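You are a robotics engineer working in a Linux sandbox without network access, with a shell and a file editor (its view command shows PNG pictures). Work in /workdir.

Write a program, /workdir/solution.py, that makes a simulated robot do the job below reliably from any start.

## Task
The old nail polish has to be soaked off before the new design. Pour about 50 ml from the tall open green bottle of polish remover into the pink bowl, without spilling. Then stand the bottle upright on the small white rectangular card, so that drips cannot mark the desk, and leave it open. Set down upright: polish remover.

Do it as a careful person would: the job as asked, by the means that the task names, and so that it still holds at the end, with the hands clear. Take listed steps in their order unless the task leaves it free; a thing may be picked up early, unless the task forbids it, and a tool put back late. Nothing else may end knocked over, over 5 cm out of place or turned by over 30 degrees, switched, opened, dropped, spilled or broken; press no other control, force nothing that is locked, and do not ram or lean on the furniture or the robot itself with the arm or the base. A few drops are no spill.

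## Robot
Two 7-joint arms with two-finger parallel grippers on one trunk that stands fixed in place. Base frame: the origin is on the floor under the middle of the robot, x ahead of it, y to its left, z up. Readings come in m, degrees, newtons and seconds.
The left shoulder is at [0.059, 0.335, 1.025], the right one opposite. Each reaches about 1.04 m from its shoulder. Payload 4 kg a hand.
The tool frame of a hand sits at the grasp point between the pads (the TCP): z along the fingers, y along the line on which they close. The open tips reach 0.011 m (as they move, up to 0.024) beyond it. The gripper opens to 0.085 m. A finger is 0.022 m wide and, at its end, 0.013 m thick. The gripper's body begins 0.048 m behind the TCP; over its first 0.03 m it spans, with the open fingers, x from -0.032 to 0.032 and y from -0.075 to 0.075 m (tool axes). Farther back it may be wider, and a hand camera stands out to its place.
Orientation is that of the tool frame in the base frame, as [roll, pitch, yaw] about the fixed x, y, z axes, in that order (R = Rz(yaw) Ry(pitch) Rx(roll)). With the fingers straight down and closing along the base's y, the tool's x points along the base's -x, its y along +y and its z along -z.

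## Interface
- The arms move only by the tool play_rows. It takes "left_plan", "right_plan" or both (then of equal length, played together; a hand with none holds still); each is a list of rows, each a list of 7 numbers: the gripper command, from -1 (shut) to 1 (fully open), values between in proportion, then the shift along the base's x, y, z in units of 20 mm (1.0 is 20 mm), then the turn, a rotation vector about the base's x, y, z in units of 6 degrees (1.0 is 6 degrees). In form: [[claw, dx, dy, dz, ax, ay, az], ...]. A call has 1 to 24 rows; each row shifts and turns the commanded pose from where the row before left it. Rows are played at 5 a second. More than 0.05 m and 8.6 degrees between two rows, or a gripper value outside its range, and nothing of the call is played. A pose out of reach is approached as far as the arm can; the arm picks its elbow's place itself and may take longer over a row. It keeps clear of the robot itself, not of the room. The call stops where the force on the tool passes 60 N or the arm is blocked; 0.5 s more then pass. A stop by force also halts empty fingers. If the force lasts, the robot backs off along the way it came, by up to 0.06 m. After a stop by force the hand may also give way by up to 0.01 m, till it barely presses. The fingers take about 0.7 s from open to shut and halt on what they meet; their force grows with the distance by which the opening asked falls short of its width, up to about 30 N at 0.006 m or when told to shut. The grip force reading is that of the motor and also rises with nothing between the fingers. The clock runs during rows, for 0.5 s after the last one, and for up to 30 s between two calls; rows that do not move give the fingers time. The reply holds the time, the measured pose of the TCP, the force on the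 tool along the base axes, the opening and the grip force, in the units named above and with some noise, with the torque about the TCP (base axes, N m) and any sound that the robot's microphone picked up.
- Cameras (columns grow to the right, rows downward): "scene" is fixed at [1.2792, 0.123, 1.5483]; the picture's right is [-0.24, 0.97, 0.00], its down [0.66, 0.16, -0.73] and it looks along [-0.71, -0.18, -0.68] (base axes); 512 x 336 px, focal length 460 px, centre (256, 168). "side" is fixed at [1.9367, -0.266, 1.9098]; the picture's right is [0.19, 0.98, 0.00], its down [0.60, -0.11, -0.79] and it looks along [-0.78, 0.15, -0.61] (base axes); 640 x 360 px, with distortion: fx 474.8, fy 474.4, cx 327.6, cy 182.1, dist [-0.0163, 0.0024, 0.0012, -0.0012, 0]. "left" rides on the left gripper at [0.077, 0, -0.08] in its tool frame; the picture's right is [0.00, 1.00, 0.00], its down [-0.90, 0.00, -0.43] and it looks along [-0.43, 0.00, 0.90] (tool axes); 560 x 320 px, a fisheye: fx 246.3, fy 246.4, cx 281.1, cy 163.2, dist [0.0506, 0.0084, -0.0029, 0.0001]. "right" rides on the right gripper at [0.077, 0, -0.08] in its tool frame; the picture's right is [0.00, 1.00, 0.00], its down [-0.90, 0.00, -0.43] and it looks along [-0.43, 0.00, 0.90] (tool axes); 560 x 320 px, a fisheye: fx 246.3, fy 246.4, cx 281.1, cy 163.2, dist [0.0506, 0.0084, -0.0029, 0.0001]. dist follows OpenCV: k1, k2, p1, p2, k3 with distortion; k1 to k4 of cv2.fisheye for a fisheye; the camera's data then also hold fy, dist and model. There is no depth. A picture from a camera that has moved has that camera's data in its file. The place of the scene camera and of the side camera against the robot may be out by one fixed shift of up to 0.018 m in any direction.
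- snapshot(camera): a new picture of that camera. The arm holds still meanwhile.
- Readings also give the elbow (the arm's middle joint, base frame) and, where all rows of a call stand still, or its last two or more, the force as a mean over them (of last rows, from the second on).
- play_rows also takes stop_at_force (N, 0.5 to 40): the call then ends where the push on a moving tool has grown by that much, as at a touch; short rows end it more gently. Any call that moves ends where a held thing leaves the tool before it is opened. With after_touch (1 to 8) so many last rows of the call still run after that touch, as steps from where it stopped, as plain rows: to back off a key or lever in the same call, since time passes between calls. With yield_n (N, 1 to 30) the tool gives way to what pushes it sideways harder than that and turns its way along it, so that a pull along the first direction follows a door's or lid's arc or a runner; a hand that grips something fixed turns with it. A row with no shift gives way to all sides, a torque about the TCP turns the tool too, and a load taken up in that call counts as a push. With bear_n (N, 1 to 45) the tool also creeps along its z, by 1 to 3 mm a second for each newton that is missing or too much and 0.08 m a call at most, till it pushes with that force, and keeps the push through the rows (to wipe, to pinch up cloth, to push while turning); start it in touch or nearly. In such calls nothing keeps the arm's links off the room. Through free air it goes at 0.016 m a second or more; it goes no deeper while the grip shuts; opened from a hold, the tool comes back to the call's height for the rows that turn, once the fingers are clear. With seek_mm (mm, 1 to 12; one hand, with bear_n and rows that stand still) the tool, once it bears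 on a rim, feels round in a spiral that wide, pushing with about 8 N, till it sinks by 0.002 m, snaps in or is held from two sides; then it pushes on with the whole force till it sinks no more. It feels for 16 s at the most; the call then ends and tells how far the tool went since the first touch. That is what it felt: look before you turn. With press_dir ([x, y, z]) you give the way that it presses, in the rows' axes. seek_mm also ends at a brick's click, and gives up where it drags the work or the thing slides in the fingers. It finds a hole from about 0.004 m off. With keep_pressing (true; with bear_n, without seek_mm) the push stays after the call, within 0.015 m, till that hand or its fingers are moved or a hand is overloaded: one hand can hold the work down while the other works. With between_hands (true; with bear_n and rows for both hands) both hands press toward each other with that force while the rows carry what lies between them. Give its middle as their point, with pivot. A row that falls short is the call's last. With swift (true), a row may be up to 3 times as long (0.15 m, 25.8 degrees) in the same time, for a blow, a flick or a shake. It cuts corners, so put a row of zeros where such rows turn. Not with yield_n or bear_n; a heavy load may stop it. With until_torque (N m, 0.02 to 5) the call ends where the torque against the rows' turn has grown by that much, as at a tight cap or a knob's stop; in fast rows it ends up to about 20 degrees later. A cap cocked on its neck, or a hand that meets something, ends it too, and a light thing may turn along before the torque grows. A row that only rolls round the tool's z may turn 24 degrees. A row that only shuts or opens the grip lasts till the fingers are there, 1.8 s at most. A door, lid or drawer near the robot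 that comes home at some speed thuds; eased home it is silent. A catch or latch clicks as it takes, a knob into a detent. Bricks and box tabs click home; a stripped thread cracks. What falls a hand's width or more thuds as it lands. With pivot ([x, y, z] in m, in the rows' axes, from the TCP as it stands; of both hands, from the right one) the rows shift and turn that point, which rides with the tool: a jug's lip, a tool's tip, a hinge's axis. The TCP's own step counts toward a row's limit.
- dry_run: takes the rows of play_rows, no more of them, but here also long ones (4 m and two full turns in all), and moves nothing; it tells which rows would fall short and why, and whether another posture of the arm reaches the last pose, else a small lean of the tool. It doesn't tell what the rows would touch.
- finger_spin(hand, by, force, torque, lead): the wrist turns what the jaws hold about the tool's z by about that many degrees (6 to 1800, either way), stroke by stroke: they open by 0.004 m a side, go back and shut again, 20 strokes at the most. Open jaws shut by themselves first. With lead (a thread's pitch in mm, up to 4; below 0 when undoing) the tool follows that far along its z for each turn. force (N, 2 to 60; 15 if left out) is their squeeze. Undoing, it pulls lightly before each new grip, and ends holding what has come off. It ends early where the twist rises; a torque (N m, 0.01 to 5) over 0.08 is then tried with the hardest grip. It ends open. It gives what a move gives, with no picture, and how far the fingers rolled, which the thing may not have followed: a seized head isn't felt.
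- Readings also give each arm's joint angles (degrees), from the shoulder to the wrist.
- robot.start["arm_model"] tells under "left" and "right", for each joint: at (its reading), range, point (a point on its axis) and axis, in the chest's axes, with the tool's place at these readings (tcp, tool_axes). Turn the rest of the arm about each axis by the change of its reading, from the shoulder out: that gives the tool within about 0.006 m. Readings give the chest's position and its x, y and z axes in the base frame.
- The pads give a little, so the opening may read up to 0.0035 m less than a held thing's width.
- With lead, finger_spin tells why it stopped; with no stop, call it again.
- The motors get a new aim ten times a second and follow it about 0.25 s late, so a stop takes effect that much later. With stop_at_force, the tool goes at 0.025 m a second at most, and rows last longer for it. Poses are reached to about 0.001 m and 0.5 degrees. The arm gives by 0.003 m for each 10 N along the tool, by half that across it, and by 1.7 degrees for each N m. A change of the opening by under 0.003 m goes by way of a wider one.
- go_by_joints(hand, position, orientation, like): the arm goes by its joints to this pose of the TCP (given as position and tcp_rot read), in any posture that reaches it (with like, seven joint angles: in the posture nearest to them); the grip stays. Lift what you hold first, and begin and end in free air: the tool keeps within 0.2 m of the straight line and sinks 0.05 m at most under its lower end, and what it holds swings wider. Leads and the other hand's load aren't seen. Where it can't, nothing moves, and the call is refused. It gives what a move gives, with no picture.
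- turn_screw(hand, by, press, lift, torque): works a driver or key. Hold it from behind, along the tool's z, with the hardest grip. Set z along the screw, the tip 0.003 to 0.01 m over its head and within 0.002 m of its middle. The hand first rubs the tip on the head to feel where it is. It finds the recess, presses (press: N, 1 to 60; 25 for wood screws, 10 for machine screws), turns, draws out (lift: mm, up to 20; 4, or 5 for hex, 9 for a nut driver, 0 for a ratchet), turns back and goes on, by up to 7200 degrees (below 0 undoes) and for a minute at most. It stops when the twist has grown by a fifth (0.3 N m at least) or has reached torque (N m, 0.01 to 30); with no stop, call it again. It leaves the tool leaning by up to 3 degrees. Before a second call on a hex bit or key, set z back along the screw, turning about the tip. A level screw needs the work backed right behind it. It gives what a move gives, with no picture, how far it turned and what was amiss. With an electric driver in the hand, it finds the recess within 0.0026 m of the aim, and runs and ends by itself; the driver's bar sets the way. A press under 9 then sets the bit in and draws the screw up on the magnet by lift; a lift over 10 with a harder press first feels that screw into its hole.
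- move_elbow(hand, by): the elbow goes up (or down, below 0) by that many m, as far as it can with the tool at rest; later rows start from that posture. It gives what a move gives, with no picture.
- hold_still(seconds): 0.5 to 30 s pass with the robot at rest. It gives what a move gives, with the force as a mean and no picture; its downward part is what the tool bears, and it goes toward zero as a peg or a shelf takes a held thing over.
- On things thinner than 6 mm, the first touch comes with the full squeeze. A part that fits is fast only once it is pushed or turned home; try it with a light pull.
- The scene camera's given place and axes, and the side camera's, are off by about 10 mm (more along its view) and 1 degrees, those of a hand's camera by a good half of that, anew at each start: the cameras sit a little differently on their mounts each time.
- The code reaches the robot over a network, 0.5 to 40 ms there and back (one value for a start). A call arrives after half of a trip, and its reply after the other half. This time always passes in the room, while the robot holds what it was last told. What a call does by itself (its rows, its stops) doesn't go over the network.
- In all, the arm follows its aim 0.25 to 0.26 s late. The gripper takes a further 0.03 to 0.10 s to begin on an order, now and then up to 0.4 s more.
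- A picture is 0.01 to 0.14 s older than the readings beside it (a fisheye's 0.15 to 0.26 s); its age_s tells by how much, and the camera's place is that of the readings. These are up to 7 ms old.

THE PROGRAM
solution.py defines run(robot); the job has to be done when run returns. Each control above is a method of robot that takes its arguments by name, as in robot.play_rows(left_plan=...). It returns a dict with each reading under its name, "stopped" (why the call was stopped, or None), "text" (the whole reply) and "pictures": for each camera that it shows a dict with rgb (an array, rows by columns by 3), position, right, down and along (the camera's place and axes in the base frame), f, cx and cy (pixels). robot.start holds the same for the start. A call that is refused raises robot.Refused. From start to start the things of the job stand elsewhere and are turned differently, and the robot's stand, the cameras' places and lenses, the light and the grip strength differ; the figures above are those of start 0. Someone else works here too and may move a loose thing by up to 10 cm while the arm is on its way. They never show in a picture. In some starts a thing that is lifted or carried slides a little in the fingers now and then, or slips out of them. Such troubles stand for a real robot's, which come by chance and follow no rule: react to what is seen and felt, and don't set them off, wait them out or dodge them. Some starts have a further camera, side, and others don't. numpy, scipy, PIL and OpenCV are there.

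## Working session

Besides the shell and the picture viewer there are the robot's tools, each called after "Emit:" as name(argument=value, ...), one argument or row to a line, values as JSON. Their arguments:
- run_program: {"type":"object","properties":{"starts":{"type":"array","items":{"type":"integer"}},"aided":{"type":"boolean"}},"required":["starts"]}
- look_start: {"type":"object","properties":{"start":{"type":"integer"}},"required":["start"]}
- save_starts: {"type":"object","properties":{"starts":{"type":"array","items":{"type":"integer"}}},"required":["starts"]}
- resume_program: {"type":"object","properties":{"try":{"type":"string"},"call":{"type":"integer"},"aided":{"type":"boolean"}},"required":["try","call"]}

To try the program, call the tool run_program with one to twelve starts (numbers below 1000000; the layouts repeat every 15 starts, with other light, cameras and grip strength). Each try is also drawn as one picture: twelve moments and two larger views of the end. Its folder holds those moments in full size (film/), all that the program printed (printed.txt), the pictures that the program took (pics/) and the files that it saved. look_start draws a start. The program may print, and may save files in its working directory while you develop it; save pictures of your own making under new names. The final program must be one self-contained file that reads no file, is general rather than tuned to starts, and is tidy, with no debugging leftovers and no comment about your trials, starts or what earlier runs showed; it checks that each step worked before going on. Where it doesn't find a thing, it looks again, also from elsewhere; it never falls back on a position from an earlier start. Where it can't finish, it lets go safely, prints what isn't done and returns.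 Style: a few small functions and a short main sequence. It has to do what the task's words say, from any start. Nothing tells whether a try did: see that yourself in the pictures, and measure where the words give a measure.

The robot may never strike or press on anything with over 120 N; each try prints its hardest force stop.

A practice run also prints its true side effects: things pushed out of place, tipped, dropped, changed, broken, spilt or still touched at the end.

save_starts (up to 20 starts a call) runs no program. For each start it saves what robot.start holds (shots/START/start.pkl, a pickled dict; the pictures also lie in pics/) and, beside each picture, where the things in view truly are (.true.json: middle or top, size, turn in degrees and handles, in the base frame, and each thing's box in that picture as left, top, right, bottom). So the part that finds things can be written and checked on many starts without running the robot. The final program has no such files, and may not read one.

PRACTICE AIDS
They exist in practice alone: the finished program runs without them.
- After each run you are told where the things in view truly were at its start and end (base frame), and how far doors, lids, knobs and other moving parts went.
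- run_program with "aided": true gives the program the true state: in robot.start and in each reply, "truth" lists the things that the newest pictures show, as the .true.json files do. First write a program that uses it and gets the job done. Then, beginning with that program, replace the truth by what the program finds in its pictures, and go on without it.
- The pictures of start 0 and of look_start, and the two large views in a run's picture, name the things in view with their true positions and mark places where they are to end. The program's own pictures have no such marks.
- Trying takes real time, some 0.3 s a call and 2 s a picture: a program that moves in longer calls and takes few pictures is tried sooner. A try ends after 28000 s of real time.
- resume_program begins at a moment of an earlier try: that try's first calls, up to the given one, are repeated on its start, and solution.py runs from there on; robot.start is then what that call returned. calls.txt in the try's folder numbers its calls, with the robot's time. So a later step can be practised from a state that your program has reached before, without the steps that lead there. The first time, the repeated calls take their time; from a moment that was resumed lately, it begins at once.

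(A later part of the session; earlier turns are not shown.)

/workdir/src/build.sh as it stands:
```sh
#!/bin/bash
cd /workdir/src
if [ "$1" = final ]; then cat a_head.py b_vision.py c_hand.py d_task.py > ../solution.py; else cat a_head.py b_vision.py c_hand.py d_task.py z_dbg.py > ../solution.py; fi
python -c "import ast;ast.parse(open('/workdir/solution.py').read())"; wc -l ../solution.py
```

```bash
cd /workdir; cat build.sh; wc -l src/*.py; cat src/z_dbg.py
```

```text
  110 src/a_head.py
  209 src/b_vision.py
   15 src/brief.py
   74 src/c_hand.py
  279 src/d_task.py
    7 src/t1.py
   21 src/t2.py
   30 src/t3.py
   18 src/t4.py
   25 src/t_common.py
   58 src/z_dbg.py
  846 total


# ======== development wrapper
import pickle, time, sys
_t0=time.time(); _LOG=[]; _T={}; _OUT=[]
_N={'bottle':'polish remover b','card':'colour','bowl':'soaking'}
def _say(*a):
    _OUT.append(' '.join(str(x) for x in a))
_ALL={}
def _note(r):
    for t in r.get('truth',[]):
        if 'swab' not in t['name'] and t['name']!='cotton ball': _ALL.setdefault(t['name'],[t,t])[1]=t
    for k,n in _N.items():
        t=next((t for t in r.get('truth',[]) if t['name'].startswith(n)),None)
        if t:
            if k in _T and k!='bottle' and apart(t['centre'],_T[k]['centre'])>.004: _say('!! MOVED',k,_T[k]['centre'],t['centre'])
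            _T[k]=t
def _err(k,spot):
    t=_T.get(k)
    return t and [round(float(x),1) for x in ((spot[0]-t['centre'][0])*1000,(spot[1]-t['centre'][1])*1000,askew(t['yaw'],spot[2]))]
def _look(self):
    r={**self.reading,**self.robot.snapshot(camera='right')}; r['tag']='/'.join(sys._getframe(k).f_code.co_name[:9] for k in (3,2,1)); r['mount']=self.mount; _LOG.append(r); _note(r)
    _say('look',len(_LOG)-1,r['tag'],r['time'],np.round(self.read('position'),3),np.round(self.read('joint angles')).astype(int),'elbow',round(self.read('elbow')[2],2),'gap',self.read('finger_gap'))
    return View(r['pictures']['right'],self.reading,self.mount)
Hand.look=_look
def _wrap(name,show):
    f=globals()[name]
    def g(*a,**k):
        t=time.process_time(); o=f(*a,**k); show(o,*a); return o
    globals()[name]=g
_wrap('search',lambda o,th,*a:_say('   search',th.name,round(o[0],2),o[1].round(3),'err',_err(th.name,o[1])))
_wrap('refine',lambda o,th,V,*a:len(a)==1 and _say('   refine',th.name,round(o[0],2),'shift',round(apart(o[1],a[0])*1000,1),'err',_err(th.name,o[1])))
_wrap('read_pool',lambda o,*a:_say('   pool',o,'tilt',_T.get('bottle',{}).get('tilt')))
_wrap('calibrate',lambda o,*a:_say('   mount',(o[:3]*1000).round(1),np.degrees(o[3:]).round(2)))
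def _lip(o,v):
    b=_T.get('bottle'); _say('   lip',round(o[0],2),(o[1]*1000).round(1),'true centre',b and (level(v.tool).inv().apply(b['centre']-v.tcp)*1000).round(1),b and b['tilt'])
_wrap('find_lip',_lip)
_play=Hand.play
def _p(self,*a,**k):
    ok=_play(self,*a,**k)
    if not ok: _say('   STOP',self.reading['stopped'][:90],self.read('position'),self.read('finger_gap'))
    if self.side=='right' and self.read('elbow')[2]<.88: _say('   LOW ELBOW',self.read('elbow'))
    return ok
Hand.play=_p
_weigh=Hand.weigh
def _w(self,s,n=1):
    w=_weigh(self,s,n)
    if s>10: _say('   weight',round(w,3))
    return w
Hand.weigh=_w
_run=run
def run(robot):
    _LOG.append(robot.start); _note(robot.start)
    try: _run(robot)
    finally:
        _say('DISPLACED',[(n,round(apart(a['centre'],b['centre'])*1000),a.get('yaw'),b.get('yaw')) for n,(a,b) in _ALL.items() if apart(a['centre'],b['centre'])>.0025 and n!='polish remover bottle'])
        if 'card' in _T: _say('FINAL',_err('card',[*_T['bottle']['centre'][:2],_T['bottle']['yaw']]),_T['bottle']['tilt'],'real',round(time.time()-_t0))
        pickle.dump(_LOG,open('log.pkl','wb')); open('trace.txt','w').write('\n'.join(_OUT)+'\n')cat: build.sh: No such file or directory
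```

```bash
cd /workdir; cat src/a_head.py src/b_vision.py
```

```text
"""Pour 50 ml of polish remover into the pink bowl, then stand the bottle on the white card.

The right hand does the job. Things are found by fitting their outlines to the pictures of its
camera; the amount poured is read from the size of the pool and checked by weight.
Lengths are in m, angles in degrees, and a spot on the desk is (x, y, yaw).
"""
import contextlib
import itertools
from collections import namedtuple

import cv2
import numpy as np
from scipy.ndimage import maximum_filter
from scipy.optimize import least_squares, minimize
from scipy.spatial.transform import Rotation

WANTED_ML, ENOUGH_ML = 50, 47
NEWTONS_PER_ML = 0.0088

DESK = 0.75
UP = np.array([0.0, 0.0, 1.0])
SHOULDER = np.array([0.059, -0.335, 1.025])
PITCH = 20            # the fingers point this far down, which keeps the wrist off the desk
GRIP_HEIGHT = 0.096   # above the small things on the desk, below the bottle's shoulder
HOVER_HEIGHT = 0.23   # the empty hand passes over the bottle
CARRY_HEIGHT = 0.125  # the bottle's foot passes over the other things

# The bottle's oval sections: height, half width, half thickness.
BOTTLE_SHAPE = np.array([[2, 34, 19], [8, 36, 20], [30, 36, 20], [60, 35.4, 19.7], [100, 32.7, 18.6],
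                         [118, 30.3, 17.6], [128, 29.5, 17], [138, 22.5, 13.5], [147, 11.4, 11.4],
                         [165, 10.7, 10.7]]) / 1000
BOTTLE_HEIGHT = BOTTLE_SHAPE[-1, 0]
CARD_HALF = np.array([0.0425, 0.0275])
RIM_HEIGHT, RIM_RADIUS = 0.044, 0.061
# The inside of the bowl: ml held, and the height and radius of the pool's surface.
POOL_ML = [0, 4, 7, 16, 33, 52, 71, 104, 114]
POOL_SHAPE = np.array([[5.5, 7.2, 8.2, 10.8, 14.5, 17.6, 20, 24.1, 25.6],
                       [24.5, 29.5, 31.4, 35.8, 42.7, 46.8, 49, 51.4, 52]]) / 1000


class Trouble(Exception):
    """A step cannot be finished."""


class Shifted(Exception):
    """The bowl has been moved, or the bottle has slid too far in the fingers to pour."""


# ---------------------------------------------------------------- geometry

def unit(vector):
    return vector / (np.linalg.norm(vector, axis=-1, keepdims=True) + 1e-12)


def vectors(x, y, z):
    return np.stack(np.broadcast_arrays(x, y, z), axis=-1)


def turn(axes, angles):
    return Rotation.from_euler(axes, angles, degrees=True)


def tool(heading, pitch=PITCH, roll=0):
    """The hand's rotation, with the camera on top and the jaws level while roll is 0."""
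    return turn("ZYX", [heading, pitch, roll]) * Rotation.from_matrix([[0, 0, 1], [0, -1, 0], [1, 0, 0]])


def level(rotation):
    """Axes that ride with the hand and point ahead, left and up while it is in its gripping attitude."""
    return rotation * tool(0).inv()


def pose_of(reading, side="right"):
    return np.array(reading[side + "_position"]), turn("xyz", reading[side + "_tcp_rot"])


def beside(spot, heading, back, height):
    """The point that lies back from a spot against a heading, at a height above the desk."""
    return np.array([spot[0], spot[1], DESK]) + turn("z", heading).apply([-back, 0, height])


def apart(a, b):
    return np.hypot(a[0] - b[0], a[1] - b[1])


def askew(heading, yaw):
    """The turn from a heading to the nearer end of an axis."""
    return (yaw - heading + 90) % 180 - 90


def radial(point):
    return np.degrees(np.arctan2(point[1] - SHOULDER[1], point[0] - SHOULDER[0]))


def reachable(tcp, heading):
    stretch = np.linalg.norm(tcp - tool(heading).apply([0, 0, 0.31]) - SHOULDER)
    return 0.27 < stretch < 0.712 and abs(heading - radial(tcp)) < 74


def headings(spot):
    """The headings in which the hand can work at a spot, from right to left."""
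    usable = [h for h in range(-90, 120)
              if reachable(beside(spot, h, 0, GRIP_HEIGHT), h) and reachable(beside(spot, h, 0.07, HOVER_HEIGHT), h)]
    if not usable:
        raise Trouble("the place is out of reach")
    return usable


def best_heading(spot, yaw):
    return min(headings(spot), key=lambda h: abs(askew(h, yaw)) - 0.05 * h)


# ---------------------------------------------------------------- seeing

class View:
    """One fisheye picture of the right hand's camera, with the hand's pose at that moment."""

    def __init__(self, picture, reading, mount):
        self.rgb = picture["rgb"]
        self.lens = np.array([[picture["f"], 0, picture["cx"]], [0, picture["fy"], picture["cy"]], [0, 0, 1]])
        self.distortion = np.array(picture["dist"], float)
        self.given_eye = np.array(picture["position"])
        self.given_axes = Rotation.from_matrix(np.transpose([picture[k] for k in ("right", "down", "along")]))
        self.tcp, self.tool = pose_of(reading)
        self.remount(mount)
        self.clear = self.past_fingers(reading["right_finger_gap"])
        colour = cv2.GaussianBlur(np.log(self.rgb.astype(np.float32) + 10), (0, 0), 0.7)
        self.tones = np.dstack([colour.mean(axis=2), colour[..., 1] - colour[..., 0]])
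        self.tones[self.clear == 0] = np.nan

    def remount(self, mount):
        """Correct the camera's place by a shift and a turn in its own axes."""
        self.eye = self.given_eye + self.given_axes.apply(mount[:3])
        self.axes = (self.given_axes * Rotation.from_rotvec(mount[3:])).as_matrix()

    def project(self, points):
        local = (points - self.eye) @ self.axes
        radius = np.hypot(local[..., 0], local[..., 1]) + 1e-9
        angle = np.minimum(np.arctan2(radius, local[..., 2]), 1.6)
        bent = angle * np.polyval([*self.distortion[::-1], 1], angle ** 2)
        return local[..., :2] * (bent / radius)[..., None] * self.lens.diagonal()[:2] + self.lens[:2, 2]

    def rays(self, pixels):
        """Unit directions of pixels, in the camera's axes."""
        flat = cv2.fisheye.undistortPoints(np.array(pixels, float)[:, None], self.lens, self.distortion)[:, 0]
        return unit(np.c_[flat, np.ones(len(flat))])

    def past_fingers(self, gap):
        """Mask of the pixels that show neither the gripper nor the dark corners of the lens."""
        pixels = np.indices(self.rgb.shape[:2])[::-1].reshape(2, -1).T
        rays, eye = self.tool.inv().apply(self.rays(pixels) @ self.axes.T), self.tool.inv().apply(self.eye - self.tcp)
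        hidden = np.linalg.norm(pixels - self.lens[:2, 2], axis=1) > 285
        for x, tip in ((0.02, -0.02), (0.012, 0.025), (0, 0.025), (-0.012, 0.025)):
            _, y, z = (eye + rays * ((x - eye[0]) / np.minimum(rays[:, :1], -1e-6))).T
            outer = np.minimum(0.08, gap / 2 + 0.02 - 1.5 * np.minimum(z, 0))
            inner = gap / 2 - 0.002 + 0.6 * np.minimum(z + 0.02, 0)
            hidden |= (z < tip) & (abs(y) < outer) & ((abs(y) > inner) | (z < -0.046))
        return (~hidden).reshape(self.rgb.shape[:2]).astype(np.uint8)

    def contrast(self, points, normals, reach):
        """How much lighter and greener it is just inside rows of edge points than outside; NaN if unseen."""
        pixels = self.project(points)
        outward = reach * unit(self.project(points + 1e-4 * normals) - pixels)
        inside, outside = (cv2.remap(self.tones, np.nan_to_num(side, nan=-9).astype(np.float32), None, cv2.INTER_LINEAR,
                                     borderValue=(np.nan, np.nan)) for side in (pixels - outward, pixels + outward))
        return np.moveaxis(inside - outside, -1, 0)


def features(view):
    grey = (255 * (cv2.cvtColor(view.rgb, cv2.COLOR_RGB2GRAY) / 255) ** 0.6).astype(np.uint8)
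    sift = cv2.SIFT_create(1500, contrastThreshold=0.015, enable_precise_upscale=True)
    points, codes = sift.detectAndCompute(grey, view.clear)
    return view.rays([p.pt for p in points]), np.sqrt(codes / codes.sum(axis=1, keepdims=True))


def calibrate(views):
    """Find how the camera sits on its mount, so that the rays to shared details meet."""
    pairs = []
    for (a, (rays_a, codes_a)), (b, (rays_b, codes_b)) in itertools.combinations([(v, features(v)) for v in views], 2):
        good = [m for m, n in cv2.BFMatcher().knnMatch(codes_a, codes_b, k=2) if m.distance < 0.8 * n.distance]
        pairs.append((a, rays_a[[m.queryIdx for m in good]], b, rays_b[[m.trainIdx for m in good]]))

    def misses(mount):
        for view in views:
            view.remount(mount)
        pixels = []
        for a, rays_a, b, rays_b in pairs:
            across_a, across_b = np.cross(b.eye - a.eye, rays_a @ a.axes.T), np.cross(b.eye - a.eye, rays_b @ b.axes.T)
            scale = np.sqrt((across_a ** 2 + across_b ** 2).sum(axis=1)) / a.lens[0, 0]
            pixels.append((across_a * (rays_b @ b.axes.T)).sum(axis=1) / scale)
        return np.concatenate(pixels)

    mount, spread = np.zeros(6), np.repeat([0.008, 0.012], 3)
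    for noise in (8, 3, 1, 0.5):
        keep = abs(misses(mount)) < 3 * noise
        mount = least_squares(lambda m: np.r_[misses(m)[keep], 0.4 * m / spread], mount,
                              loss="cauchy", f_scale=noise, x_scale=spread).x
    misses(mount)
    return mount


def oval(height, long, short, angles, flare=0):
    """Points on level ovals, and the outward normals of the wall through them."""
    cos, sin = np.cos(angles), np.sin(angles)
    return vectors(long * cos, short * sin, height), unit(vectors(short * cos, long * sin, -flare))


def ring(height, radius, count):
    return oval(height, radius, radius, np.linspace(0, 2 * np.pi, count, endpoint=False))


def bottle_outline(eyes, count):
    """The bottle's silhouette in its own axes, a row of points for each eye."""
    x, y, z = eyes.T[..., None]
    height = np.linspace(0.005, 0.163, count * 3 // 8)
    long, short = (np.interp(height, BOTTLE_SHAPE[:, 0], BOTTLE_SHAPE[:, k]) for k in (1, 2))
    facing = np.arctan2(long * y, short * x)
    parts = [oval(*BOTTLE_SHAPE[0], facing[:, :1] + np.linspace(-1.2, 1.2, count // 8)),
             oval(*BOTTLE_SHAPE[-1], facing[:, -1:] + np.linspace(1.3, 5.0, count // 8))]
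    flare_long, flare_short = np.gradient(long, height) * short, np.gradient(short, height) * long
    for side in (-1, 1):
        angles = facing + side * np.pi / 2
        for _ in range(2):
            flare = flare_long * np.cos(angles) ** 2 + flare_short * np.sin(angles) ** 2
            graze = (long * short + (z - height) * flare) / np.hypot(long * y, short * x)
            angles = facing + side * np.arccos(np.where(abs(graze) < 0.9, graze, np.nan))
        parts.append(oval(height, long, short, angles, flare))
    return [np.concatenate(part, axis=1) for part in zip(*parts)]


def card_outline(eyes, count):
    normals = np.repeat([[1.0, 0], [0, 1], [-1, 0], [0, -1]], count // 4, axis=0)
    along = np.tile(np.linspace(-0.85, 0.85, count // 4), 4)[:, None] * normals[:, ::-1]
    return vectors(*((normals + along) * CARD_HALF).T, 0.001), vectors(*normals.T, 0)


def lip_outline(eyes, count):
    """Both edges of the bright ring that the bottle's lip makes."""
    (outer, normals), (inner, _) = ring(0, 0.0116, count // 2), ring(0, 0.01, count // 2)
    return np.r_[outer, inner], np.r_[normals, -normals]


def pool(ml):
    height, radius = (np.interp(ml, POOL_ML, row) for row in POOL_SHAPE)
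    return Thing("pool", lambda eyes, count: ring(height, radius, count),
                 lambda lighter, greener: np.tanh(greener / 0.15), (0,))


# outline(eyes, count) gives edge points, edge(lighter, greener) rates each, yaws are tried in a search.
Thing = namedtuple("Thing", "name outline edge yaws")
BOTTLE = Thing("bottle", bottle_outline,
               lambda lighter, greener: 0.62 * np.tanh(greener / 0.04) + 0.38 * np.tanh(abs(lighter) / 0.15),
               range(0, 180, 45))
CARD = Thing("card", card_outline, lambda lighter, greener: np.tanh(lighter / 0.6), range(0, 180, 20))
BOWL = Thing("bowl", lambda eyes, count: ring(RIM_HEIGHT, RIM_RADIUS, count),
             lambda lighter, greener: np.tanh(lighter / 0.7), (0,))
LIP = Thing("lip", lip_outline, lambda lighter, greener: np.tanh(lighter / 0.15), (0,))
SURE = 0.42  # the score from which a fit counts


def standing(spot):
    """Foot and rotation of a thing that stands at a spot."""
    return np.array([spot[0], spot[1], DESK]), turn("z", spot[2])


def scores(thing, views, feet, rotation, reach, count):
    """How well the pictures show the thing's outline with its foot at each of these places, up to 1."""
    axes, ratings = rotation.as_matrix(), []
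    for view in views:
        points, normals = thing.outline((view.eye - feet) @ axes, count)
        ratings.append(thing.edge(*view.contrast(points @ axes.T + feet[:, None], normals @ axes.T, reach)))
    ratings = np.concatenate(ratings, axis=1)
    return np.nansum(ratings, axis=1) / (np.isfinite(ratings).sum(axis=1) + 0.1 * ratings.shape[1])


def score(thing, views, foot, rotation, reach=1.5):
    return scores(thing, views, foot[None], rotation, reach, 128)[0]


def climb(rate, guess, steps):
    """The best rating near a guess, and where it lies."""
    simplex = np.vstack([np.zeros(len(guess)), np.eye(len(guess))])
    best = minimize(lambda u: -rate(guess + u * steps), simplex[0], method="Nelder-Mead",
                    options=dict(initial_simplex=simplex, xatol=0.1, fatol=0.003, maxfev=120))
    return -best.fun, guess + best.x * steps


def refine(thing, views, spot, reaches=(3, 1.5)):
    for reach in reaches:
        rating, spot = climb(lambda s: score(thing, views, *standing(s), reach), spot, reach * np.array([0.001, 0.001, 4]))
    return rating, spot


def search(thing, views):
    """The best score and spot for the thing anywhere within the arm's reach."""
    feet = vectors(*np.meshgrid(np.arange(0.53, 1.07, 0.01), np.arange(-0.5, 0.5, 0.01)), DESK)
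    heat = np.array([scores(thing, views, feet.reshape(-1, 3), standing((0, 0, yaw))[1], 6, 32) for yaw in thing.yaws])
    best = heat.max(axis=0).reshape(feet.shape[:2])
    peaks = sorted(np.flatnonzero(best == maximum_filter(best, 3)), key=lambda k: -best.flat[k])[:4]
    guesses = [np.array([*feet.reshape(-1, 3)[k, :2], thing.yaws[heat[:, k].argmax()]]) for k in peaks]
    return max((refine(thing, views, guess, (6, 3, 1.5)) for guess in guesses), key=lambda fit: fit[0])


def find_lip(view):
    """The score and the place of the held bottle's mouth, from the TCP in the hand's level axes."""
    axes = level(view.tool)
    grid = vectors(*np.meshgrid(np.arange(-0.03, 0.02, 0.0007), np.arange(-0.005, 0.0051, 0.0007),
                                np.arange(0, 0.085, 0.003))).reshape(-1, 3)
    heat = scores(LIP, [view], view.tcp + axes.apply(grid), axes, 2, 48)
    return max((climb(lambda p: score(LIP, [view], view.tcp + axes.apply(p), axes), guess, 0.0007)
                for guess in grid[np.argsort(-heat)[:4]]), key=lambda fit: fit[0])


def read_pool(view, bowl):
    """The ml in the bowl, by the size of the pool against that of the rim; 0 if no calm pool shows."""
    foot, rotation = standing(bowl)
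    _, foot = climb(lambda p: score(BOWL, [view], p, rotation, 2), foot, 0.002)
    rating, ml = max((score(pool(ml), [view], foot, rotation, 2), ml) for ml in np.arange(3, 114, 0.5))
    return ml if rating > 0.38 else 0
```

```bash
cd /workdir; cat src/c_hand.py src/d_task.py
```

```text
# ---------------------------------------------------------------- moving

class Hand:
    """One arm: smooth moves, its fingers, its camera and its force sensor."""

    def __init__(self, robot, side):
        self.robot, self.side, self.reading = robot, side, robot.start
        self.claw = 1.0
        self.mount = np.zeros(6)

    def read(self, name):
        return self.reading[f"{self.side}_{name}"]

    def pose(self):
        return pose_of(self.reading, self.side)

    def play(self, steps, **options):
        """Play steps of (shift in m, turn in degrees); False if something stopped them."""
        rows = [[self.claw, *map(float, np.r_[step[:3] / 0.02, step[3:] / 6])] for step in steps]
        for first in range(0, len(rows), 24):
            self.reading = self.robot.play_rows(**{self.side + "_plan": rows[first:first + 24]}, **options)
            if self.reading["stopped"]:
                return False
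        return True

    def move(self, tcp, rotation=None, speed=0.12, turn_rate=25):
        """Go straight to a pose, easing in and out; False if something stopped the move."""
        start, turned = self.pose()
        way = np.r_[tcp - start, np.zeros(3) if rotation is None else (rotation * turned.inv()).as_rotvec(degrees=True)]
        seconds = max(np.linalg.norm(way[:3]) / speed, np.linalg.norm(way[3:]) / turn_rate)
        shares = np.diff(1 - np.cos(np.linspace(0, np.pi, int(7.5 * seconds) + 3))) / 2
        return self.play(np.outer([*shares, 0, 0], way))

    def go(self, tcp, rotation=None, **pace):
        """A move that has to arrive."""
        for _ in range(2):
            if not self.move(tcp, rotation, **pace):
                raise Trouble(self.reading["stopped"])
            if np.linalg.norm(self.pose()[0] - tcp) < 0.006:
                return
        raise Trouble("the arm fell short of its aim")

    def travel(self, tcp, rotation):
        """A long move above the things on the desk, ending with the elbow well up."""
        self.go(tcp, rotation, speed=0.2 if self.claw > 0 else 0.15, turn_rate=30)
        if self.read("elbow")[2] < 1.0:
            self.reading = self.robot.move_elbow(hand=self.side, by=0.2)

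    def go_to_lookout(self):
        """Swing the right arm to a pose above the desk's near edge, in a posture with the elbow up."""
        self.reading = self.robot.go_by_joints(hand=self.side, position=[0.6, -0.28, 1.06],
                                               orientation=tool(0, 30).as_euler("xyz", degrees=True).tolist(),
                                               like=[15, 12, 7, 133, -12, -25, 5])

    def feel_down(self, depth, step):
        """Go down by at most depth; True if the hand or its load met something."""
        count = max(1, int(depth / step))
        return not self.play(np.tile([0, 0, -depth / count, 0, 0, 0], (count, 1)), stop_at_force=3)

    def fingers(self, claw):
        self.claw = claw
        self.play(np.zeros((7, 6)))

    def weigh(self, seconds, times=1):
        loads = []
        for _ in range(times):
            self.reading = self.robot.hold_still(seconds=seconds)
            loads.append(-self.read("mean force")[2])
        return np.mean(loads)

    def look(self):
        return View(self.robot.snapshot(camera=self.side)["pictures"][self.side], self.reading, self.mount)


# ---------------------------------------------------------------- the job

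# The bottle in the fingers: its mouth and foot from the TCP in the hand's level axes, and its lean ahead.
Hold = namedtuple("Hold", "mouth foot lean")


class Job:
    """The steps of the job, and what is known so far of the things on the desk."""

    def __init__(self, robot):
        self.robot, self.hand = robot, Hand(robot, "right")
        self.spots = {}
        self.hold, self.lip_error = None, np.zeros(3)
        self.full_weight, self.poured, self.roll = None, 0, 86

    # ---- finding things

    def survey(self):
        """Clear the left arm away, calibrate the hand's camera and find the three things."""
        hand = self.hand
        views = [View(self.robot.start["pictures"]["right"], self.robot.start, hand.mount)]
        Hand(self.robot, "left").move(np.array([0.42, 0.58, 1.08]), speed=0.2)
        hand.move(np.array([*hand.pose()[0][:2], 1.12]))
        hand.go_to_lookout()
        views.append(hand.look())
        for tcp, rotation in (((0.66, -0.5, 1.04), tool(40, 40)), ((0.66, 0, 1.04), tool(-30, 35)),
                              ((0.55, 0.1, 1.02), tool(30, 25, 30))):
            hand.move(np.array(tcp), rotation, speed=0.2, turn_rate=35)
            views.append(hand.look())
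        hand.go_to_lookout()
        hand.mount = calibrate(views)
        for thing in (BOTTLE, CARD, BOWL):
            self.locate(thing, views[1:])

    def viewpoints(self, spot):
        """Poses from which a spot shows, past the bottle if that is held."""
        poses = []
        for swing in range(-60, 61, 10):
            bearing = heading = radial(spot) + swing
            tcp = beside(spot, bearing, 0.12, HOVER_HEIGHT + 0.02)
            if self.hold:
                tcp = beside(spot, bearing, 0.19, CARRY_HEIGHT - self.hold.foot[2])
                heading -= np.copysign(35, swing)
            if reachable(tcp, heading):
                poses.append((tcp, tool(heading)))
        return poses

    def look_round(self, spot):
        poses, views = self.viewpoints(spot), []
        for pose in poses[:1] + poses[len(poses) // 2:][:1] + poses[-1:]:
            self.hand.travel(*pose)
            views.append(self.hand.look())
        return views

    def locate(self, thing, views=()):
        """Find a thing in these pictures, else round where it was, else elsewhere on the desk."""
        places = [(0.8, -0.28), (0.72, 0), (0.7, 0.28)]
        if thing in self.spots:
            places.insert(0, self.spots[thing])
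        for views in itertools.chain([views], map(self.look_round, places)):
            rating, spot = search(thing, views) if views else (0, None)
            if rating > SURE:
                self.spots[thing] = spot
                return views
        raise Trouble(f"the {thing.name} is not to be seen")

    def in_place(self, thing, view):
        """Whether a new picture shows the thing where it was last seen."""
        rating, spot = refine(thing, [view], self.spots[thing])
        return rating > SURE and apart(spot, self.spots[thing]) < 0.011

    # ---- holding the bottle

    def check_hold(self):
        """See how the bottle sits in the fingers, and return the picture."""
        gap = self.hand.read("finger_gap")
        if gap < 0.01:
            raise Trouble("the bottle has left the fingers")
        view = self.hand.look()
        rating, mouth = find_lip(view)
        if rating > SURE:
            mouth = (mouth + self.lip_error) * [1, 0, 1]
            # Sliding, it tips about its lower body; held by the neck, it hangs.
            lean = np.degrees(mouth[0] / 0.12) if gap > 0.027 else 0
            self.hold = Hold(mouth, mouth - turn("y", lean).apply(BOTTLE_HEIGHT * UP), lean)
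        return view

    def held_by_body(self, spare=0):
        """Whether the pads are still below the bottle's shoulder, with so much to spare."""
        return self.hand.read("finger_gap") > 0.03 and self.hold.mouth[2] > 0.035 + spare

    def upright_over(self, spot, heading, height):
        """The hand's pose that has the bottle upright, with its foot at a height over a spot."""
        rotation = tool(heading, PITCH - self.hold.lean)
        return beside(spot, 0, 0, height) - level(rotation).apply(self.hold.foot), rotation

    def close_on_bottle(self, heading, height):
        """Come down behind the bottle, go in and shut the fingers; False if it wasn't there."""
        hand, spot = self.hand, self.spots[BOTTLE]
        hand.travel(beside(spot, heading, 0.07, HOVER_HEIGHT), tool(heading))
        if not self.in_place(BOTTLE, hand.look()):
            return False
        hand.go(beside(spot, heading, 0.07, height), tool(heading))
        if self.in_place(BOTTLE, hand.look()):
            hand.go(beside(spot, heading, 0.001, height), tool(heading), speed=0.07)
            hand.fingers(-1)
            if hand.read("finger_gap") > 0.03:
                return True
        self.let_go()
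        return False

    def let_go(self):
        """Open the fingers, back away from the bottle and rise above it."""
        self.hold = None
        self.hand.fingers(1)
        tcp, rotation = self.hand.pose()
        tcp -= 0.025 * unit(rotation.apply(UP) * [1, 1, 0])
        self.hand.move(tcp, speed=0.06)
        self.hand.move(np.array([*tcp[:2], max(tcp[2], DESK + HOVER_HEIGHT)]))

    def turn_on_the_spot(self):
        """Take the bottle by its edges and turn it on the desk till the hand can reach its flat sides."""
        spot = self.spots[BOTTLE]
        if self.close_on_bottle(best_heading(spot, spot[2] + 90), GRIP_HEIGHT + 0.01):
            usable = headings(spot)
            self.hand.go(self.hand.pose()[0], tool(max(usable[0], usable[-1] - 100)), turn_rate=15)
            self.let_go()

    def lift(self):
        """Raise the gripped bottle; if it slips, stand it down again and return False."""
        hand = self.hand
        tcp = hand.pose()[0]
        mouth = (DESK + BOTTLE_HEIGHT - tcp[2]) * UP
        error = mouth - find_lip(hand.look())[1]
        self.lip_error = error if np.linalg.norm(error) < 0.012 else np.zeros(3)
        self.hold = Hold(mouth, mouth - BOTTLE_HEIGHT * UP, 0)
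        for height in (0.03, CARRY_HEIGHT):
            if hand.move(tcp + height * UP, speed=0.08) and self.held_by_body():
                self.check_hold()
                if self.held_by_body(spare=0.02):
                    continue
            if hand.read("finger_gap") > 0.01:
                hand.feel_down(hand.pose()[0][2] - tcp[2] + 0.004, 0.003)
            self.let_go()
            return False
        return True

    def pick_up(self):
        """Lift the bottle by its flat sides, where it cannot twist in the fingers."""
        for _ in range(8):
            spot = self.spots[BOTTLE]
            heading = best_heading(spot, spot[2])
            if abs(askew(heading, spot[2])) > 10:
                self.turn_on_the_spot()
            elif self.close_on_bottle(heading, GRIP_HEIGHT) and self.lift():
                return
            self.locate(BOTTLE)
        raise Trouble("the bottle could not be picked up")

    def set_down(self, spot):
        """Stand the bottle on a spot, along its yaw as far as the arm allows, and let go."""
        hand, heading = self.hand, best_heading(spot, spot[2])
        hand.travel(*self.upright_over(spot, heading, CARRY_HEIGHT))
        for height, step in ((0.02, 0.005), (-0.012, 0.002)):
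            self.check_hold()
            tcp, rotation = self.upright_over(spot, heading, height)
            hand.go(np.array([*tcp[:2], hand.pose()[0][2]]), rotation)
            if hand.feel_down(hand.pose()[0][2] - tcp[2], step):
                break
        self.check_hold()
        if hand.pose()[0][2] + self.hold.foot[2] > DESK + 0.015:
            raise Trouble("something is in the way under the bottle")
        self.spots[BOTTLE] = np.array([spot[0], spot[1], heading])
        self.let_go()

    # ---- pouring

    def pouring_pose(self, roll):
        """The hand's pose that has the bottle rolled over, with its neck above the bowl's middle."""
        bowl = self.spots[BOWL]
        rotation = tool(radial(bowl) - 3, PITCH, roll)
        neck, foot = level(rotation).apply([self.hold.mouth - 0.012 * UP, self.hold.foot])
        return np.array([bowl[0] - neck[0], bowl[1] - neck[1], DESK + CARRY_HEIGHT - foot[2]]), rotation

    def watch_bowl(self):
        """The ml that show in the bowl, after a check that the bowl and the bottle are where they should be."""
        view = self.check_hold()
        if not (self.held_by_body() and self.in_place(BOWL, view)):
            raise Shifted
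        return read_pool(view, self.spots[BOWL])

    def amount_poured(self):
        """Wait for the flow to stop; go by the pool, unless the weight lost speaks against it."""
        seen = self.poured
        for _ in range(5):
            weighed = (self.full_weight - self.hand.weigh(7)) / NEWTONS_PER_ML
            before, seen = seen, self.watch_bowl()
            if abs(seen - before) <= 1:
                break
        if seen < ENOUGH_ML and abs(seen - weighed) < 20:
            return seen
        weighed = (self.full_weight - self.hand.weigh(30, times=2)) / NEWTONS_PER_ML
        seen = self.watch_bowl()
        return seen if abs(seen - weighed) < 10 else weighed

    def dose(self):
        """Tip the bottle over the bowl, then on by ever smaller steps till enough has run out."""
        for roll in (50, 78):
            self.hand.go(*self.pouring_pose(roll))
            self.watch_bowl()
        self.full_weight = self.full_weight or self.hand.weigh(30, times=2)
        self.roll -= 3
        while self.poured < ENOUGH_ML:
            self.roll += np.clip((WANTED_ML - self.poured) / 25, 0.3, 1)
            if self.roll > 115:
                raise Trouble("no more comes out of the bottle")
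            self.hand.go(*self.pouring_pose(self.roll), turn_rate=6)
            self.poured = self.amount_poured()

    def pour(self):
        for _ in range(5):
            if not self.hold:
                self.pick_up()
            self.hand.travel(*self.pouring_pose(0))
            with contextlib.suppress(Shifted):
                self.dose()
            for roll in (50, 0):
                self.hand.go(*self.pouring_pose(roll))
            if self.poured >= ENOUGH_ML:
                return
            if self.held_by_body():
                self.locate(BOWL)
            else:
                self.set_down(self.spots[BOTTLE])
                self.locate(BOTTLE)
        raise Trouble("the bowl or the bottle keeps shifting")

    # ---- finishing

    def stand_on_card(self):
        for _ in range(4):
            if not self.hold:
                self.pick_up()
            self.check_hold()
            tcp = self.hand.pose()[0]
            self.hand.travel(*min(self.viewpoints(self.spots[CARD]), key=lambda pose: apart(pose[0], tcp)))
            if not self.in_place(CARD, self.check_hold()):
                self.locate(CARD)
            self.set_down(self.spots[CARD])
            self.locate(CARD, self.locate(BOTTLE))
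            if apart(self.spots[BOTTLE], self.spots[CARD]) < 0.012:
                return
        raise Trouble("the bottle does not stay on the middle of the card")

    def give_up(self):
        """Stand a bottle that is still held back where it came from, and take the hand away."""
        if self.hold and self.hand.read("finger_gap") > 0.01:
            tcp = self.hand.pose()[0]
            self.hand.move(*self.upright_over(tcp, radial(tcp), CARRY_HEIGHT))
            self.set_down(self.spots[BOTTLE])
        else:
            self.let_go()


def run(robot):
    job = Job(robot)
    try:
        job.survey()
        job.pour()
        job.stand_on_card()
        print(f"Poured {job.poured:.0f} ml; the open bottle stands on the card.")
    except (Trouble, robot.Refused) as trouble:
        print(f"Not done: {trouble}. Poured {job.poured:.0f} of {WANTED_ML} ml; the bottle is not on the card.")
        try:
            job.give_up()
        except (Trouble, robot.Refused) as trouble:
            print(f"The bottle could not be put back: {trouble}.")
```

```bash
cd /workdir; ls; ls src; cat src/build.sh src/brief.py; sed -i 's/^def _w(self,s,n=1):/def _w(self,s,times=1):/; s/w=_weigh(self,s,n)/w=_weigh(self,s,times)/' src/z_dbg.py; python src/brief.py runs/013_start*
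```

```text
dev
pics
runs
shots
solution.py
src
start0
summ.py
a_head.py
b_vision.py
brief.py
build.sh
c_hand.py
d_task.py
t1.py
t2.py
t3.py
t4.py
t_common.py
z_dbg.py
#!/bin/bash
cd /workdir/src
if [ "$1" = final ]; then cat a_head.py b_vision.py c_hand.py d_task.py > ../solution.py; else cat a_head.py b_vision.py c_hand.py d_task.py z_dbg.py > ../solution.py; fi
python -c "import ast;ast.parse(open('/workdir/solution.py').read())"; wc -l ../solution.py
import sys,re
full='-v' in sys.argv
for d in [a for a in sys.argv[1:] if a!='-v']:
    print('==',d); out=[]; pools=[]; tag=''
    for l in open(d+'/trace.txt'):
        l=l.rstrip(); w=l.split()
        if l.startswith('look'):
            tag=w[2]; pour=tag.startswith('amount')
            if not pour and pools: out.append('   POOLS '+' '.join(pools)); pools=[]
            if not pour: out.append(re.sub(r'\s+',' ',l)[5:] if full else f'{w[1]} {tag} t{w[3]} el{w[-3]} gap{w[-1]}')
        elif tag.startswith('amount') and w[0] in('pool','weight'): pools.append(f'{w[1]}@{w[3]}' if w[0]=='pool' else 'W'+w[1])
        elif w[0] in('refine','lip','pool'):
            if not tag.startswith('amount'): out[-1]+=' |'+re.sub(r'\s+',' ',l)
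        else: out.append(l)
    print('\n'.join(o for o in out if full or not re.match(r'\d+ \S*(survey|look_roun) \S+ \S+ \S+$',o)))
== runs/013_start16
1 run/survey/_look t13.9 el1.44 gap0.085
2 run/survey/_look t18.5 el1.37 gap0.085
3 run/survey/_look t24.2 el1.31 gap0.085
4 run/survey/_look t27.8 el1.38 gap0.085
   mount [-0.6 -4.9  7.6] [-0.06 -0.01 -0.16]
   search bottle 0.76 [ 0.713 -0.085 84.28 ] err [-0.6, 0.5, -1.7]
   search card 0.84 [ 0.784 -0.276 -9.683] err [-0.2, 1.8, 0.3]
   search bowl 0.7 [ 0.641  0.353 -3.86 ] err [0.9, 3.0, 86.1]
5 pick_up/close_on_/_look t51.7 el1.24 gap0.085 | refine bottle 0.77 shift 1.2 err [0.6, 0.3, 3.5]
6 pick_up/close_on_/_look t54.8 el1.15 gap0.085 | refine bottle 0.66 shift 3.3 err [1.1, 3.4, 0.2]
7 pick_up/lift/_look t60.2 el1.15 gap0.0375 | lip 0.66 [ 4.6 -0.9 68.8] true centre [ 0.5 -0.2 -12.2] 0
8 lift/check_hol/_look t64.2 el1.18 gap0.0375 | lip 0.65 [ 4.5 -1. 68.9] true centre [ 0.7 -0.6 -12.4] 0
9 lift/check_hol/_look t68.8 el1.23 gap0.0375 | lip 0.65 [ 4.7 -1.1 68.9] true centre [ 0.9 0.3 -12.8] 0
10 watch_bow/check_hol/_look t80.4 el1.24 gap0.0375 | lip 0.85 [ 4.5 0.1 68.4] true centre [ 0.9 0.2 -11.9] 46 | refine bowl 0.77 shift 1.9 err [0.7, 1.1, -82.2] | pool 0 tilt 46
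11 watch_bow/check_hol/_look t85.0 el1.2 gap0.0375 | lip 0.68 [ 4.2 -0.1 67.3] true centre [ 0.6 0. -12.2] 72 | refine bowl 0.76 shift 2.6 err [-0.2, 0.5, -64.8] | pool 0 tilt 72
DISPLACED []
FINAL [-176.0, 688.0, 37.0] 72 real 162
== runs/013_start18
1 run/survey/_look t14.5 el1.44 gap0.0852
2 run/survey/_look t19.0 el1.37 gap0.0852
3 run/survey/_look t25.5 el1.29 gap0.0852
4 run/survey/_look t29.2 el1.34 gap0.0852
   mount [ 0.1 -1.   2.2] [ 0.36 -0.29  0.24]
   search bottle 0.7 [ 0.764 -0.186 89.312] err [-0.1, -0.0, 3.3]
   search card 0.8 [ 0.827 -0.351 97.749] err [0.8, -0.1, -0.3]
   search bowl 0.72 [0.693 0.252 3.391] err [3.2, 2.0, -86.6]
5 pick_up/close_on_/_look t49.0 el1.2 gap0.0852 | refine bottle 0.62 shift 3.0 err [2.0, 2.2, 12.1]
6 pick_up/close_on_/_look t52.0 el1.11 gap0.0852 | refine bottle 0.6 shift 3.4 err [1.3, 3.1, -6.0]
7 pick_up/lift/_look t57.4 el1.12 gap0.0377 | lip 0.66 [ 4.2 -2.5 68. ] true centre [ 1. -0.4 -13.3] 0
8 lift/check_hol/_look t61.8 el1.14 gap0.0377 | lip 0.63 [ 3.7 -2.8 67.6] true centre [ 0.5 0.2 -14.3] 0
9 lift/check_hol/_look t66.4 el1.2 gap0.0377 | lip 0.61 [ 4.2 -2.7 68.4] true centre [ 0.4 0.3 -13.7] 0
10 watch_bow/check_hol/_look t77.5 el1.26 gap0.0377 | lip 0.87 [ 5.5 -2.1 68.2] true centre [ 0.6 0.2 -13.9] 47 | refine bowl 0.76 shift 2.8 err [1.5, -0.3, -66.4] | pool 0 tilt 47
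11 watch_bow/check_hol/_look t82.1 el1.22 gap0.0377 | lip 0.69 [ 5.4 -0.8 67.9] true centre [ 1.3 -0.1 -13.9] 73 | refine bowl 0.75 shift 2.9 err [1.3, -0.3, -58.1] | pool 0 tilt 73
DISPLACED []
FINAL [-161.0, 664.0, -77.0] 73 real 163
== runs/013_start20
1 run/survey/_look t14.4 el1.44 gap0.0851
2 run/survey/_look t19.0 el1.37 gap0.0851
3 run/survey/_look t25.7 el1.28 gap0.0851
4 run/survey/_look t29.4 el1.34 gap0.0851
   mount [ 6.1 -1.1  1.4] [-0.34  0.3   0.31]
   search bottle 0.74 [ 0.814 -0.137 85.04 ] err [0.2, -0.5, -1.0]
   search card 0.84 [ 0.855 -0.316 89.753] err [1.1, -0.1, -0.2]
   search bowl 0.75 [0.742 0.301 8.362] err [2.2, 1.3, -81.6]
5 pick_up/close_on_/_look t49.0 el1.16 gap0.0851 | refine bottle 0.67 shift 3.5 err [1.7, 2.7, 8.0]
6 pick_up/close_on_/_look t52.1 el1.08 gap0.0851 | refine bottle 0.57 shift 3.8 err [2.4, 2.6, 6.3]
7 pick_up/lift/_look t57.4 el1.08 gap0.0375 | lip 0.7 [ 4.7 -2.4 66.9] true centre [ 1.4 0.4 -13.8] 0
8 lift/check_hol/_look t61.0 el1.1 gap0.0375 | lip 0.68 [ 4.3 -2.7 67.2] true centre [ 1.5 0.1 -14.7] 0
9 lift/check_hol/_look t65.7 el1.16 gap0.0375 | lip 0.7 [ 4.7 -2.4 66.5] true centre [ 1. 0.4 -13.9] 0
10 watch_bow/check_hol/_look t78.0 el1.21 gap0.0375 | lip 0.74 [ 5.5 -1.6 66.8] true centre [ 0.5 -0.4 -14.5] 47 | refine bowl 0.76 shift 1.6 err [1.5, -0.2, -67.4] | pool 0 tilt 47
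11 watch_bow/check_hol/_look t81.8 el1.18 gap0.0375 | lip 0.59 [ 5.9 -0.6 65.8] true centre [ 1.2 0.3 -14.9] 73 | refine bowl 0.77 shift 1.4 err [1.4, 0.1, -68.4] | pool 0 tilt 73
DISPLACED []
FINAL [-139.0, 679.0, -68.0] 73 real 150
== runs/013_start21
1 run/survey/_look t13.7 el1.44 gap0.0851
2 run/survey/_look t18.2 el1.37 gap0.0851
3 run/survey/_look t23.8 el1.31 gap0.0851
4 run/survey/_look t27.4 el1.38 gap0.0851
   mount [ 4.2  4.8 -6.9] [ 0.07 -0.7   0.42]
   search bottle 0.75 [ 0.869 -0.262 96.547] err [0.2, -0.3, 2.5]
   search card 0.84 [  0.767  -0.274 141.82 ] err [1.2, -0.2, -0.2]
   search bowl 0.75 [ 0.632  0.324 29.981] err [3.2, 1.6, -79.0]
5 turn_on_t/close_on_/_look t48.2 el1.34 gap0.0851 | refine bottle 0.65 shift 1.3 err [1.5, -0.7, -1.0]
6 turn_on_t/close_on_/_look t51.2 el1.26 gap0.0851 | refine bottle 0.7 shift 2.0 err [2.1, -0.8, -3.1]
7 locate/look_roun/_look t71.2 el1.17 gap0.0852
8 locate/look_roun/_look t75.8 el1.38 gap0.0852
9 locate/look_roun/_look t80.7 el1.16 gap0.0852
   search bottle 0.72 [ 0.87  -0.263 46.669] err [1.4, 0.1, -5.3]
10 pick_up/close_on_/_look t85.4 el1.26 gap0.0852 | refine bottle 0.75 shift 0.3 err [1.2, 0.3, 9.2]
11 pick_up/close_on_/_look t88.5 el1.17 gap0.0852 | refine bottle 0.7 shift 2.1 err [3.1, 1.3, -1.1]
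12 pick_up/lift/_look t93.9 el1.15 gap0.0375 | lip 0.83 [ 6.2 -2.2 68. ] true centre [ 1. 0.1 -12.5] 0
13 lift/check_hol/_look t96.5 el1.17 gap0.0357 | lip 0.89 [ 6.7 -3.3 44.7] true centre [ 1.9 0.7 -35.2] 2
   STOP stopped in row 5 (right hand): the force on the tool changed by as much as was asked; the  [0.8698, -0.2635, 0.8679] 0.0357
14 locate/look_roun/_look t113.0 el1.06 gap0.0853
15 locate/look_roun/_look t117.4 el1.36 gap0.0853
16 locate/look_roun/_look t121.8 el1.16 gap0.0853
   search bottle 0.72 [ 0.87  -0.261 53.033] err [1.4, -1.2, 0.0]
17 pick_up/close_on_/_look t126.1 el1.24 gap0.0853 | refine bottle 0.72 shift 1.7 err [1.0, 0.4, 11.8]
18 pick_up/close_on_/_look t129.2 el1.15 gap0.0853 | refine bottle 0.68 shift 2.9 err [3.1, 1.2, 2.9]
19 pick_up/lift/_look t134.5 el1.13 gap0.0375 | lip 0.82 [ 7.3 -2.8 68. ] true centre [ 1.1 0.3 -12.5] 1
20 lift/check_hol/_look t138.2 el1.16 gap0.0375 | lip 0.85 [ 7.4 -2.8 67.9] true centre [ 1.4 -0.7 -12.8] 1
21 lift/check_hol/_look t142.8 el1.21 gap0.0375 | lip 0.9 [ 6.8 -2.5 68.3] true centre [ 1.8 0.2 -13.3] 1
22 watch_bow/check_hol/_look t156.6 el1.25 gap0.0375 | lip 0.72 [ 6.7 -1.9 67.8] true centre [ 1.3 -0.4 -13.1] 48 | refine bowl 0.74 shift 2.7 err [1.0, 0.1, -62.2] | pool 0 tilt 48
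23 watch_bow/check_hol/_look t161.3 el1.23 gap0.0375 | lip 0.61 [ 5.2 1.9 66.9] true centre [ 0.6 -0.4 -13.9] 71 | refine bowl 0.73 shift 2.8 err [0.7, 0.4, -59.4] | pool 0 tilt 71
DISPLACED []
FINAL [-167.0, 656.0, 64.0] 71 real 299
== runs/013_start23
1 run/survey/_look t14.9 el1.44 gap0.0853
2 run/survey/_look t19.5 el1.37 gap0.0853
3 run/survey/_look t26.1 el1.28 gap0.0853
4 run/survey/_look t29.7 el1.34 gap0.0853
   mount [-2.4 -0.2  2.6] [ 0.17  0.63 -0.56]
   search bottle 0.65 [ 0.896 -0.327 32.47 ] err [1.0, 0.7, -0.5]
   search card 0.82 [ 0.708 -0.329 94.581] err [1.3, 0.4, 0.6]
   search bowl 0.74 [0.684 0.287 7.059] err [2.4, 2.9, -83.9]
5 pick_up/close_on_/_look t46.1 el1.11 gap0.0853 | refine bottle 0.72 shift 1.0 err [1.8, 0.1, -2.7]
6 pick_up/close_on_/_look t49.2 el1.01 gap0.0853 | refine bottle 0.51 shift 3.7 err [4.7, 0.4, 1.5]
7 pick_up/lift/_look t54.7 el0.99 gap0.038 | lip 0.79 [ 3.6 -0.6 68.4] true centre [ -0.4 -0.1 -12.7] 0
8 lift/check_hol/_look t58.2 el1.02 gap0.038 | lip 0.79 [ 3.6 -0.9 68.5] true centre [ -0.9 -0.1 -13. ] 0
9 lift/check_hol/_look t62.6 el1.09 gap0.038 | lip 0.82 [ 3.9 -0.7 68.3] true centre [ -0.6 0.5 -13.5] 0
10 watch_bow/check_hol/_look t76.7 el1.23 gap0.038 | lip 0.87 [ 4.1 -0.3 68.2] true centre [ -0.2 0.2 -12.9] 46 | refine bowl 0.74 shift 3.4 err [1.2, -0.3, -55.8] | pool 0 tilt 46
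11 watch_bow/check_hol/_look t81.3 el1.19 gap0.038 | lip 0.64 [ 4.3 0.4 68. ] true centre [ -0.7 0. -12.8] 72 | refine bowl 0.76 shift 3.1 err [1.0, 0.0, -71.0] | pool 0 tilt 72
DISPLACED []
FINAL [-53.0, 675.0, -72.0] 72 real 148
== runs/013_start26
1 run/survey/_look t16.5 el1.44 gap0.0853
2 run/survey/_look t21.1 el1.37 gap0.0853
3 run/survey/_look t27.5 el1.29 gap0.0853
4 run/survey/_look t31.1 el1.34 gap0.0853
   mount [7.4 7.6 2.1] [ 0.29  0.73 -0.35]
   search bottle 0.7 [ 0.784 -0.349 11.298] err [1.8, -1.0, 2.3]
   search card 0.8 [  0.617  -0.363 161.948] err [0.2, -1.2, -0.1]
   search bowl 0.77 [ 0.657  0.188 21.313] err [0.9, -0.2, -66.7]
5 pick_up/close_on_/_look t47.6 el1.37 gap0.0853 | refine bottle 0.68 shift 1.6 err [3.1, -0.1, -3.7]
6 pick_up/close_on_/_look t50.7 el1.26 gap0.0853 | refine bottle 0.51 shift 2.4 err [2.7, 1.1, 3.2]
7 pick_up/lift/_look t56.1 el1.25 gap0.0374 | lip 0.69 [ 4.1 -1.4 66.3] true centre [ 0.8 0.4 -14.2] 1
8 lift/check_hol/_look t59.7 el1.28 gap0.0374 | lip 0.71 [ 4. -1.3 66.5] true centre [ 0.9 -0.4 -14.6] 1
9 lift/check_hol/_look t64.5 el1.34 gap0.0374 | lip 0.83 [ 4.6 -1.5 66.1] true centre [ 1.1 -0.4 -14.2] 1
10 watch_bow/check_hol/_look t76.4 el1.28 gap0.0374 | lip 0.83 [ 4.2 -0.9 66.3] true centre [ 0.2 -0.1 -14.3] 47 | refine bowl 0.7 shift 0.9 err [0.0, 0.0, -60.7] | pool 0 tilt 47
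11 watch_bow/check_hol/_look t80.1 el1.23 gap0.0374 | lip 0.64 [ 4.5 -0. 66. ] true centre [ 1.2 0.5 -14.4] 73 | refine bowl 0.76 shift 1.3 err [-0.4, 0.1, -56.7] | pool 0 tilt 73
DISPLACED []
FINAL [15.0, 613.0, 36.0] 73 real 145
```

```bash
cd /workdir; src/build.sh
```

```text
730 ../solution.py
```

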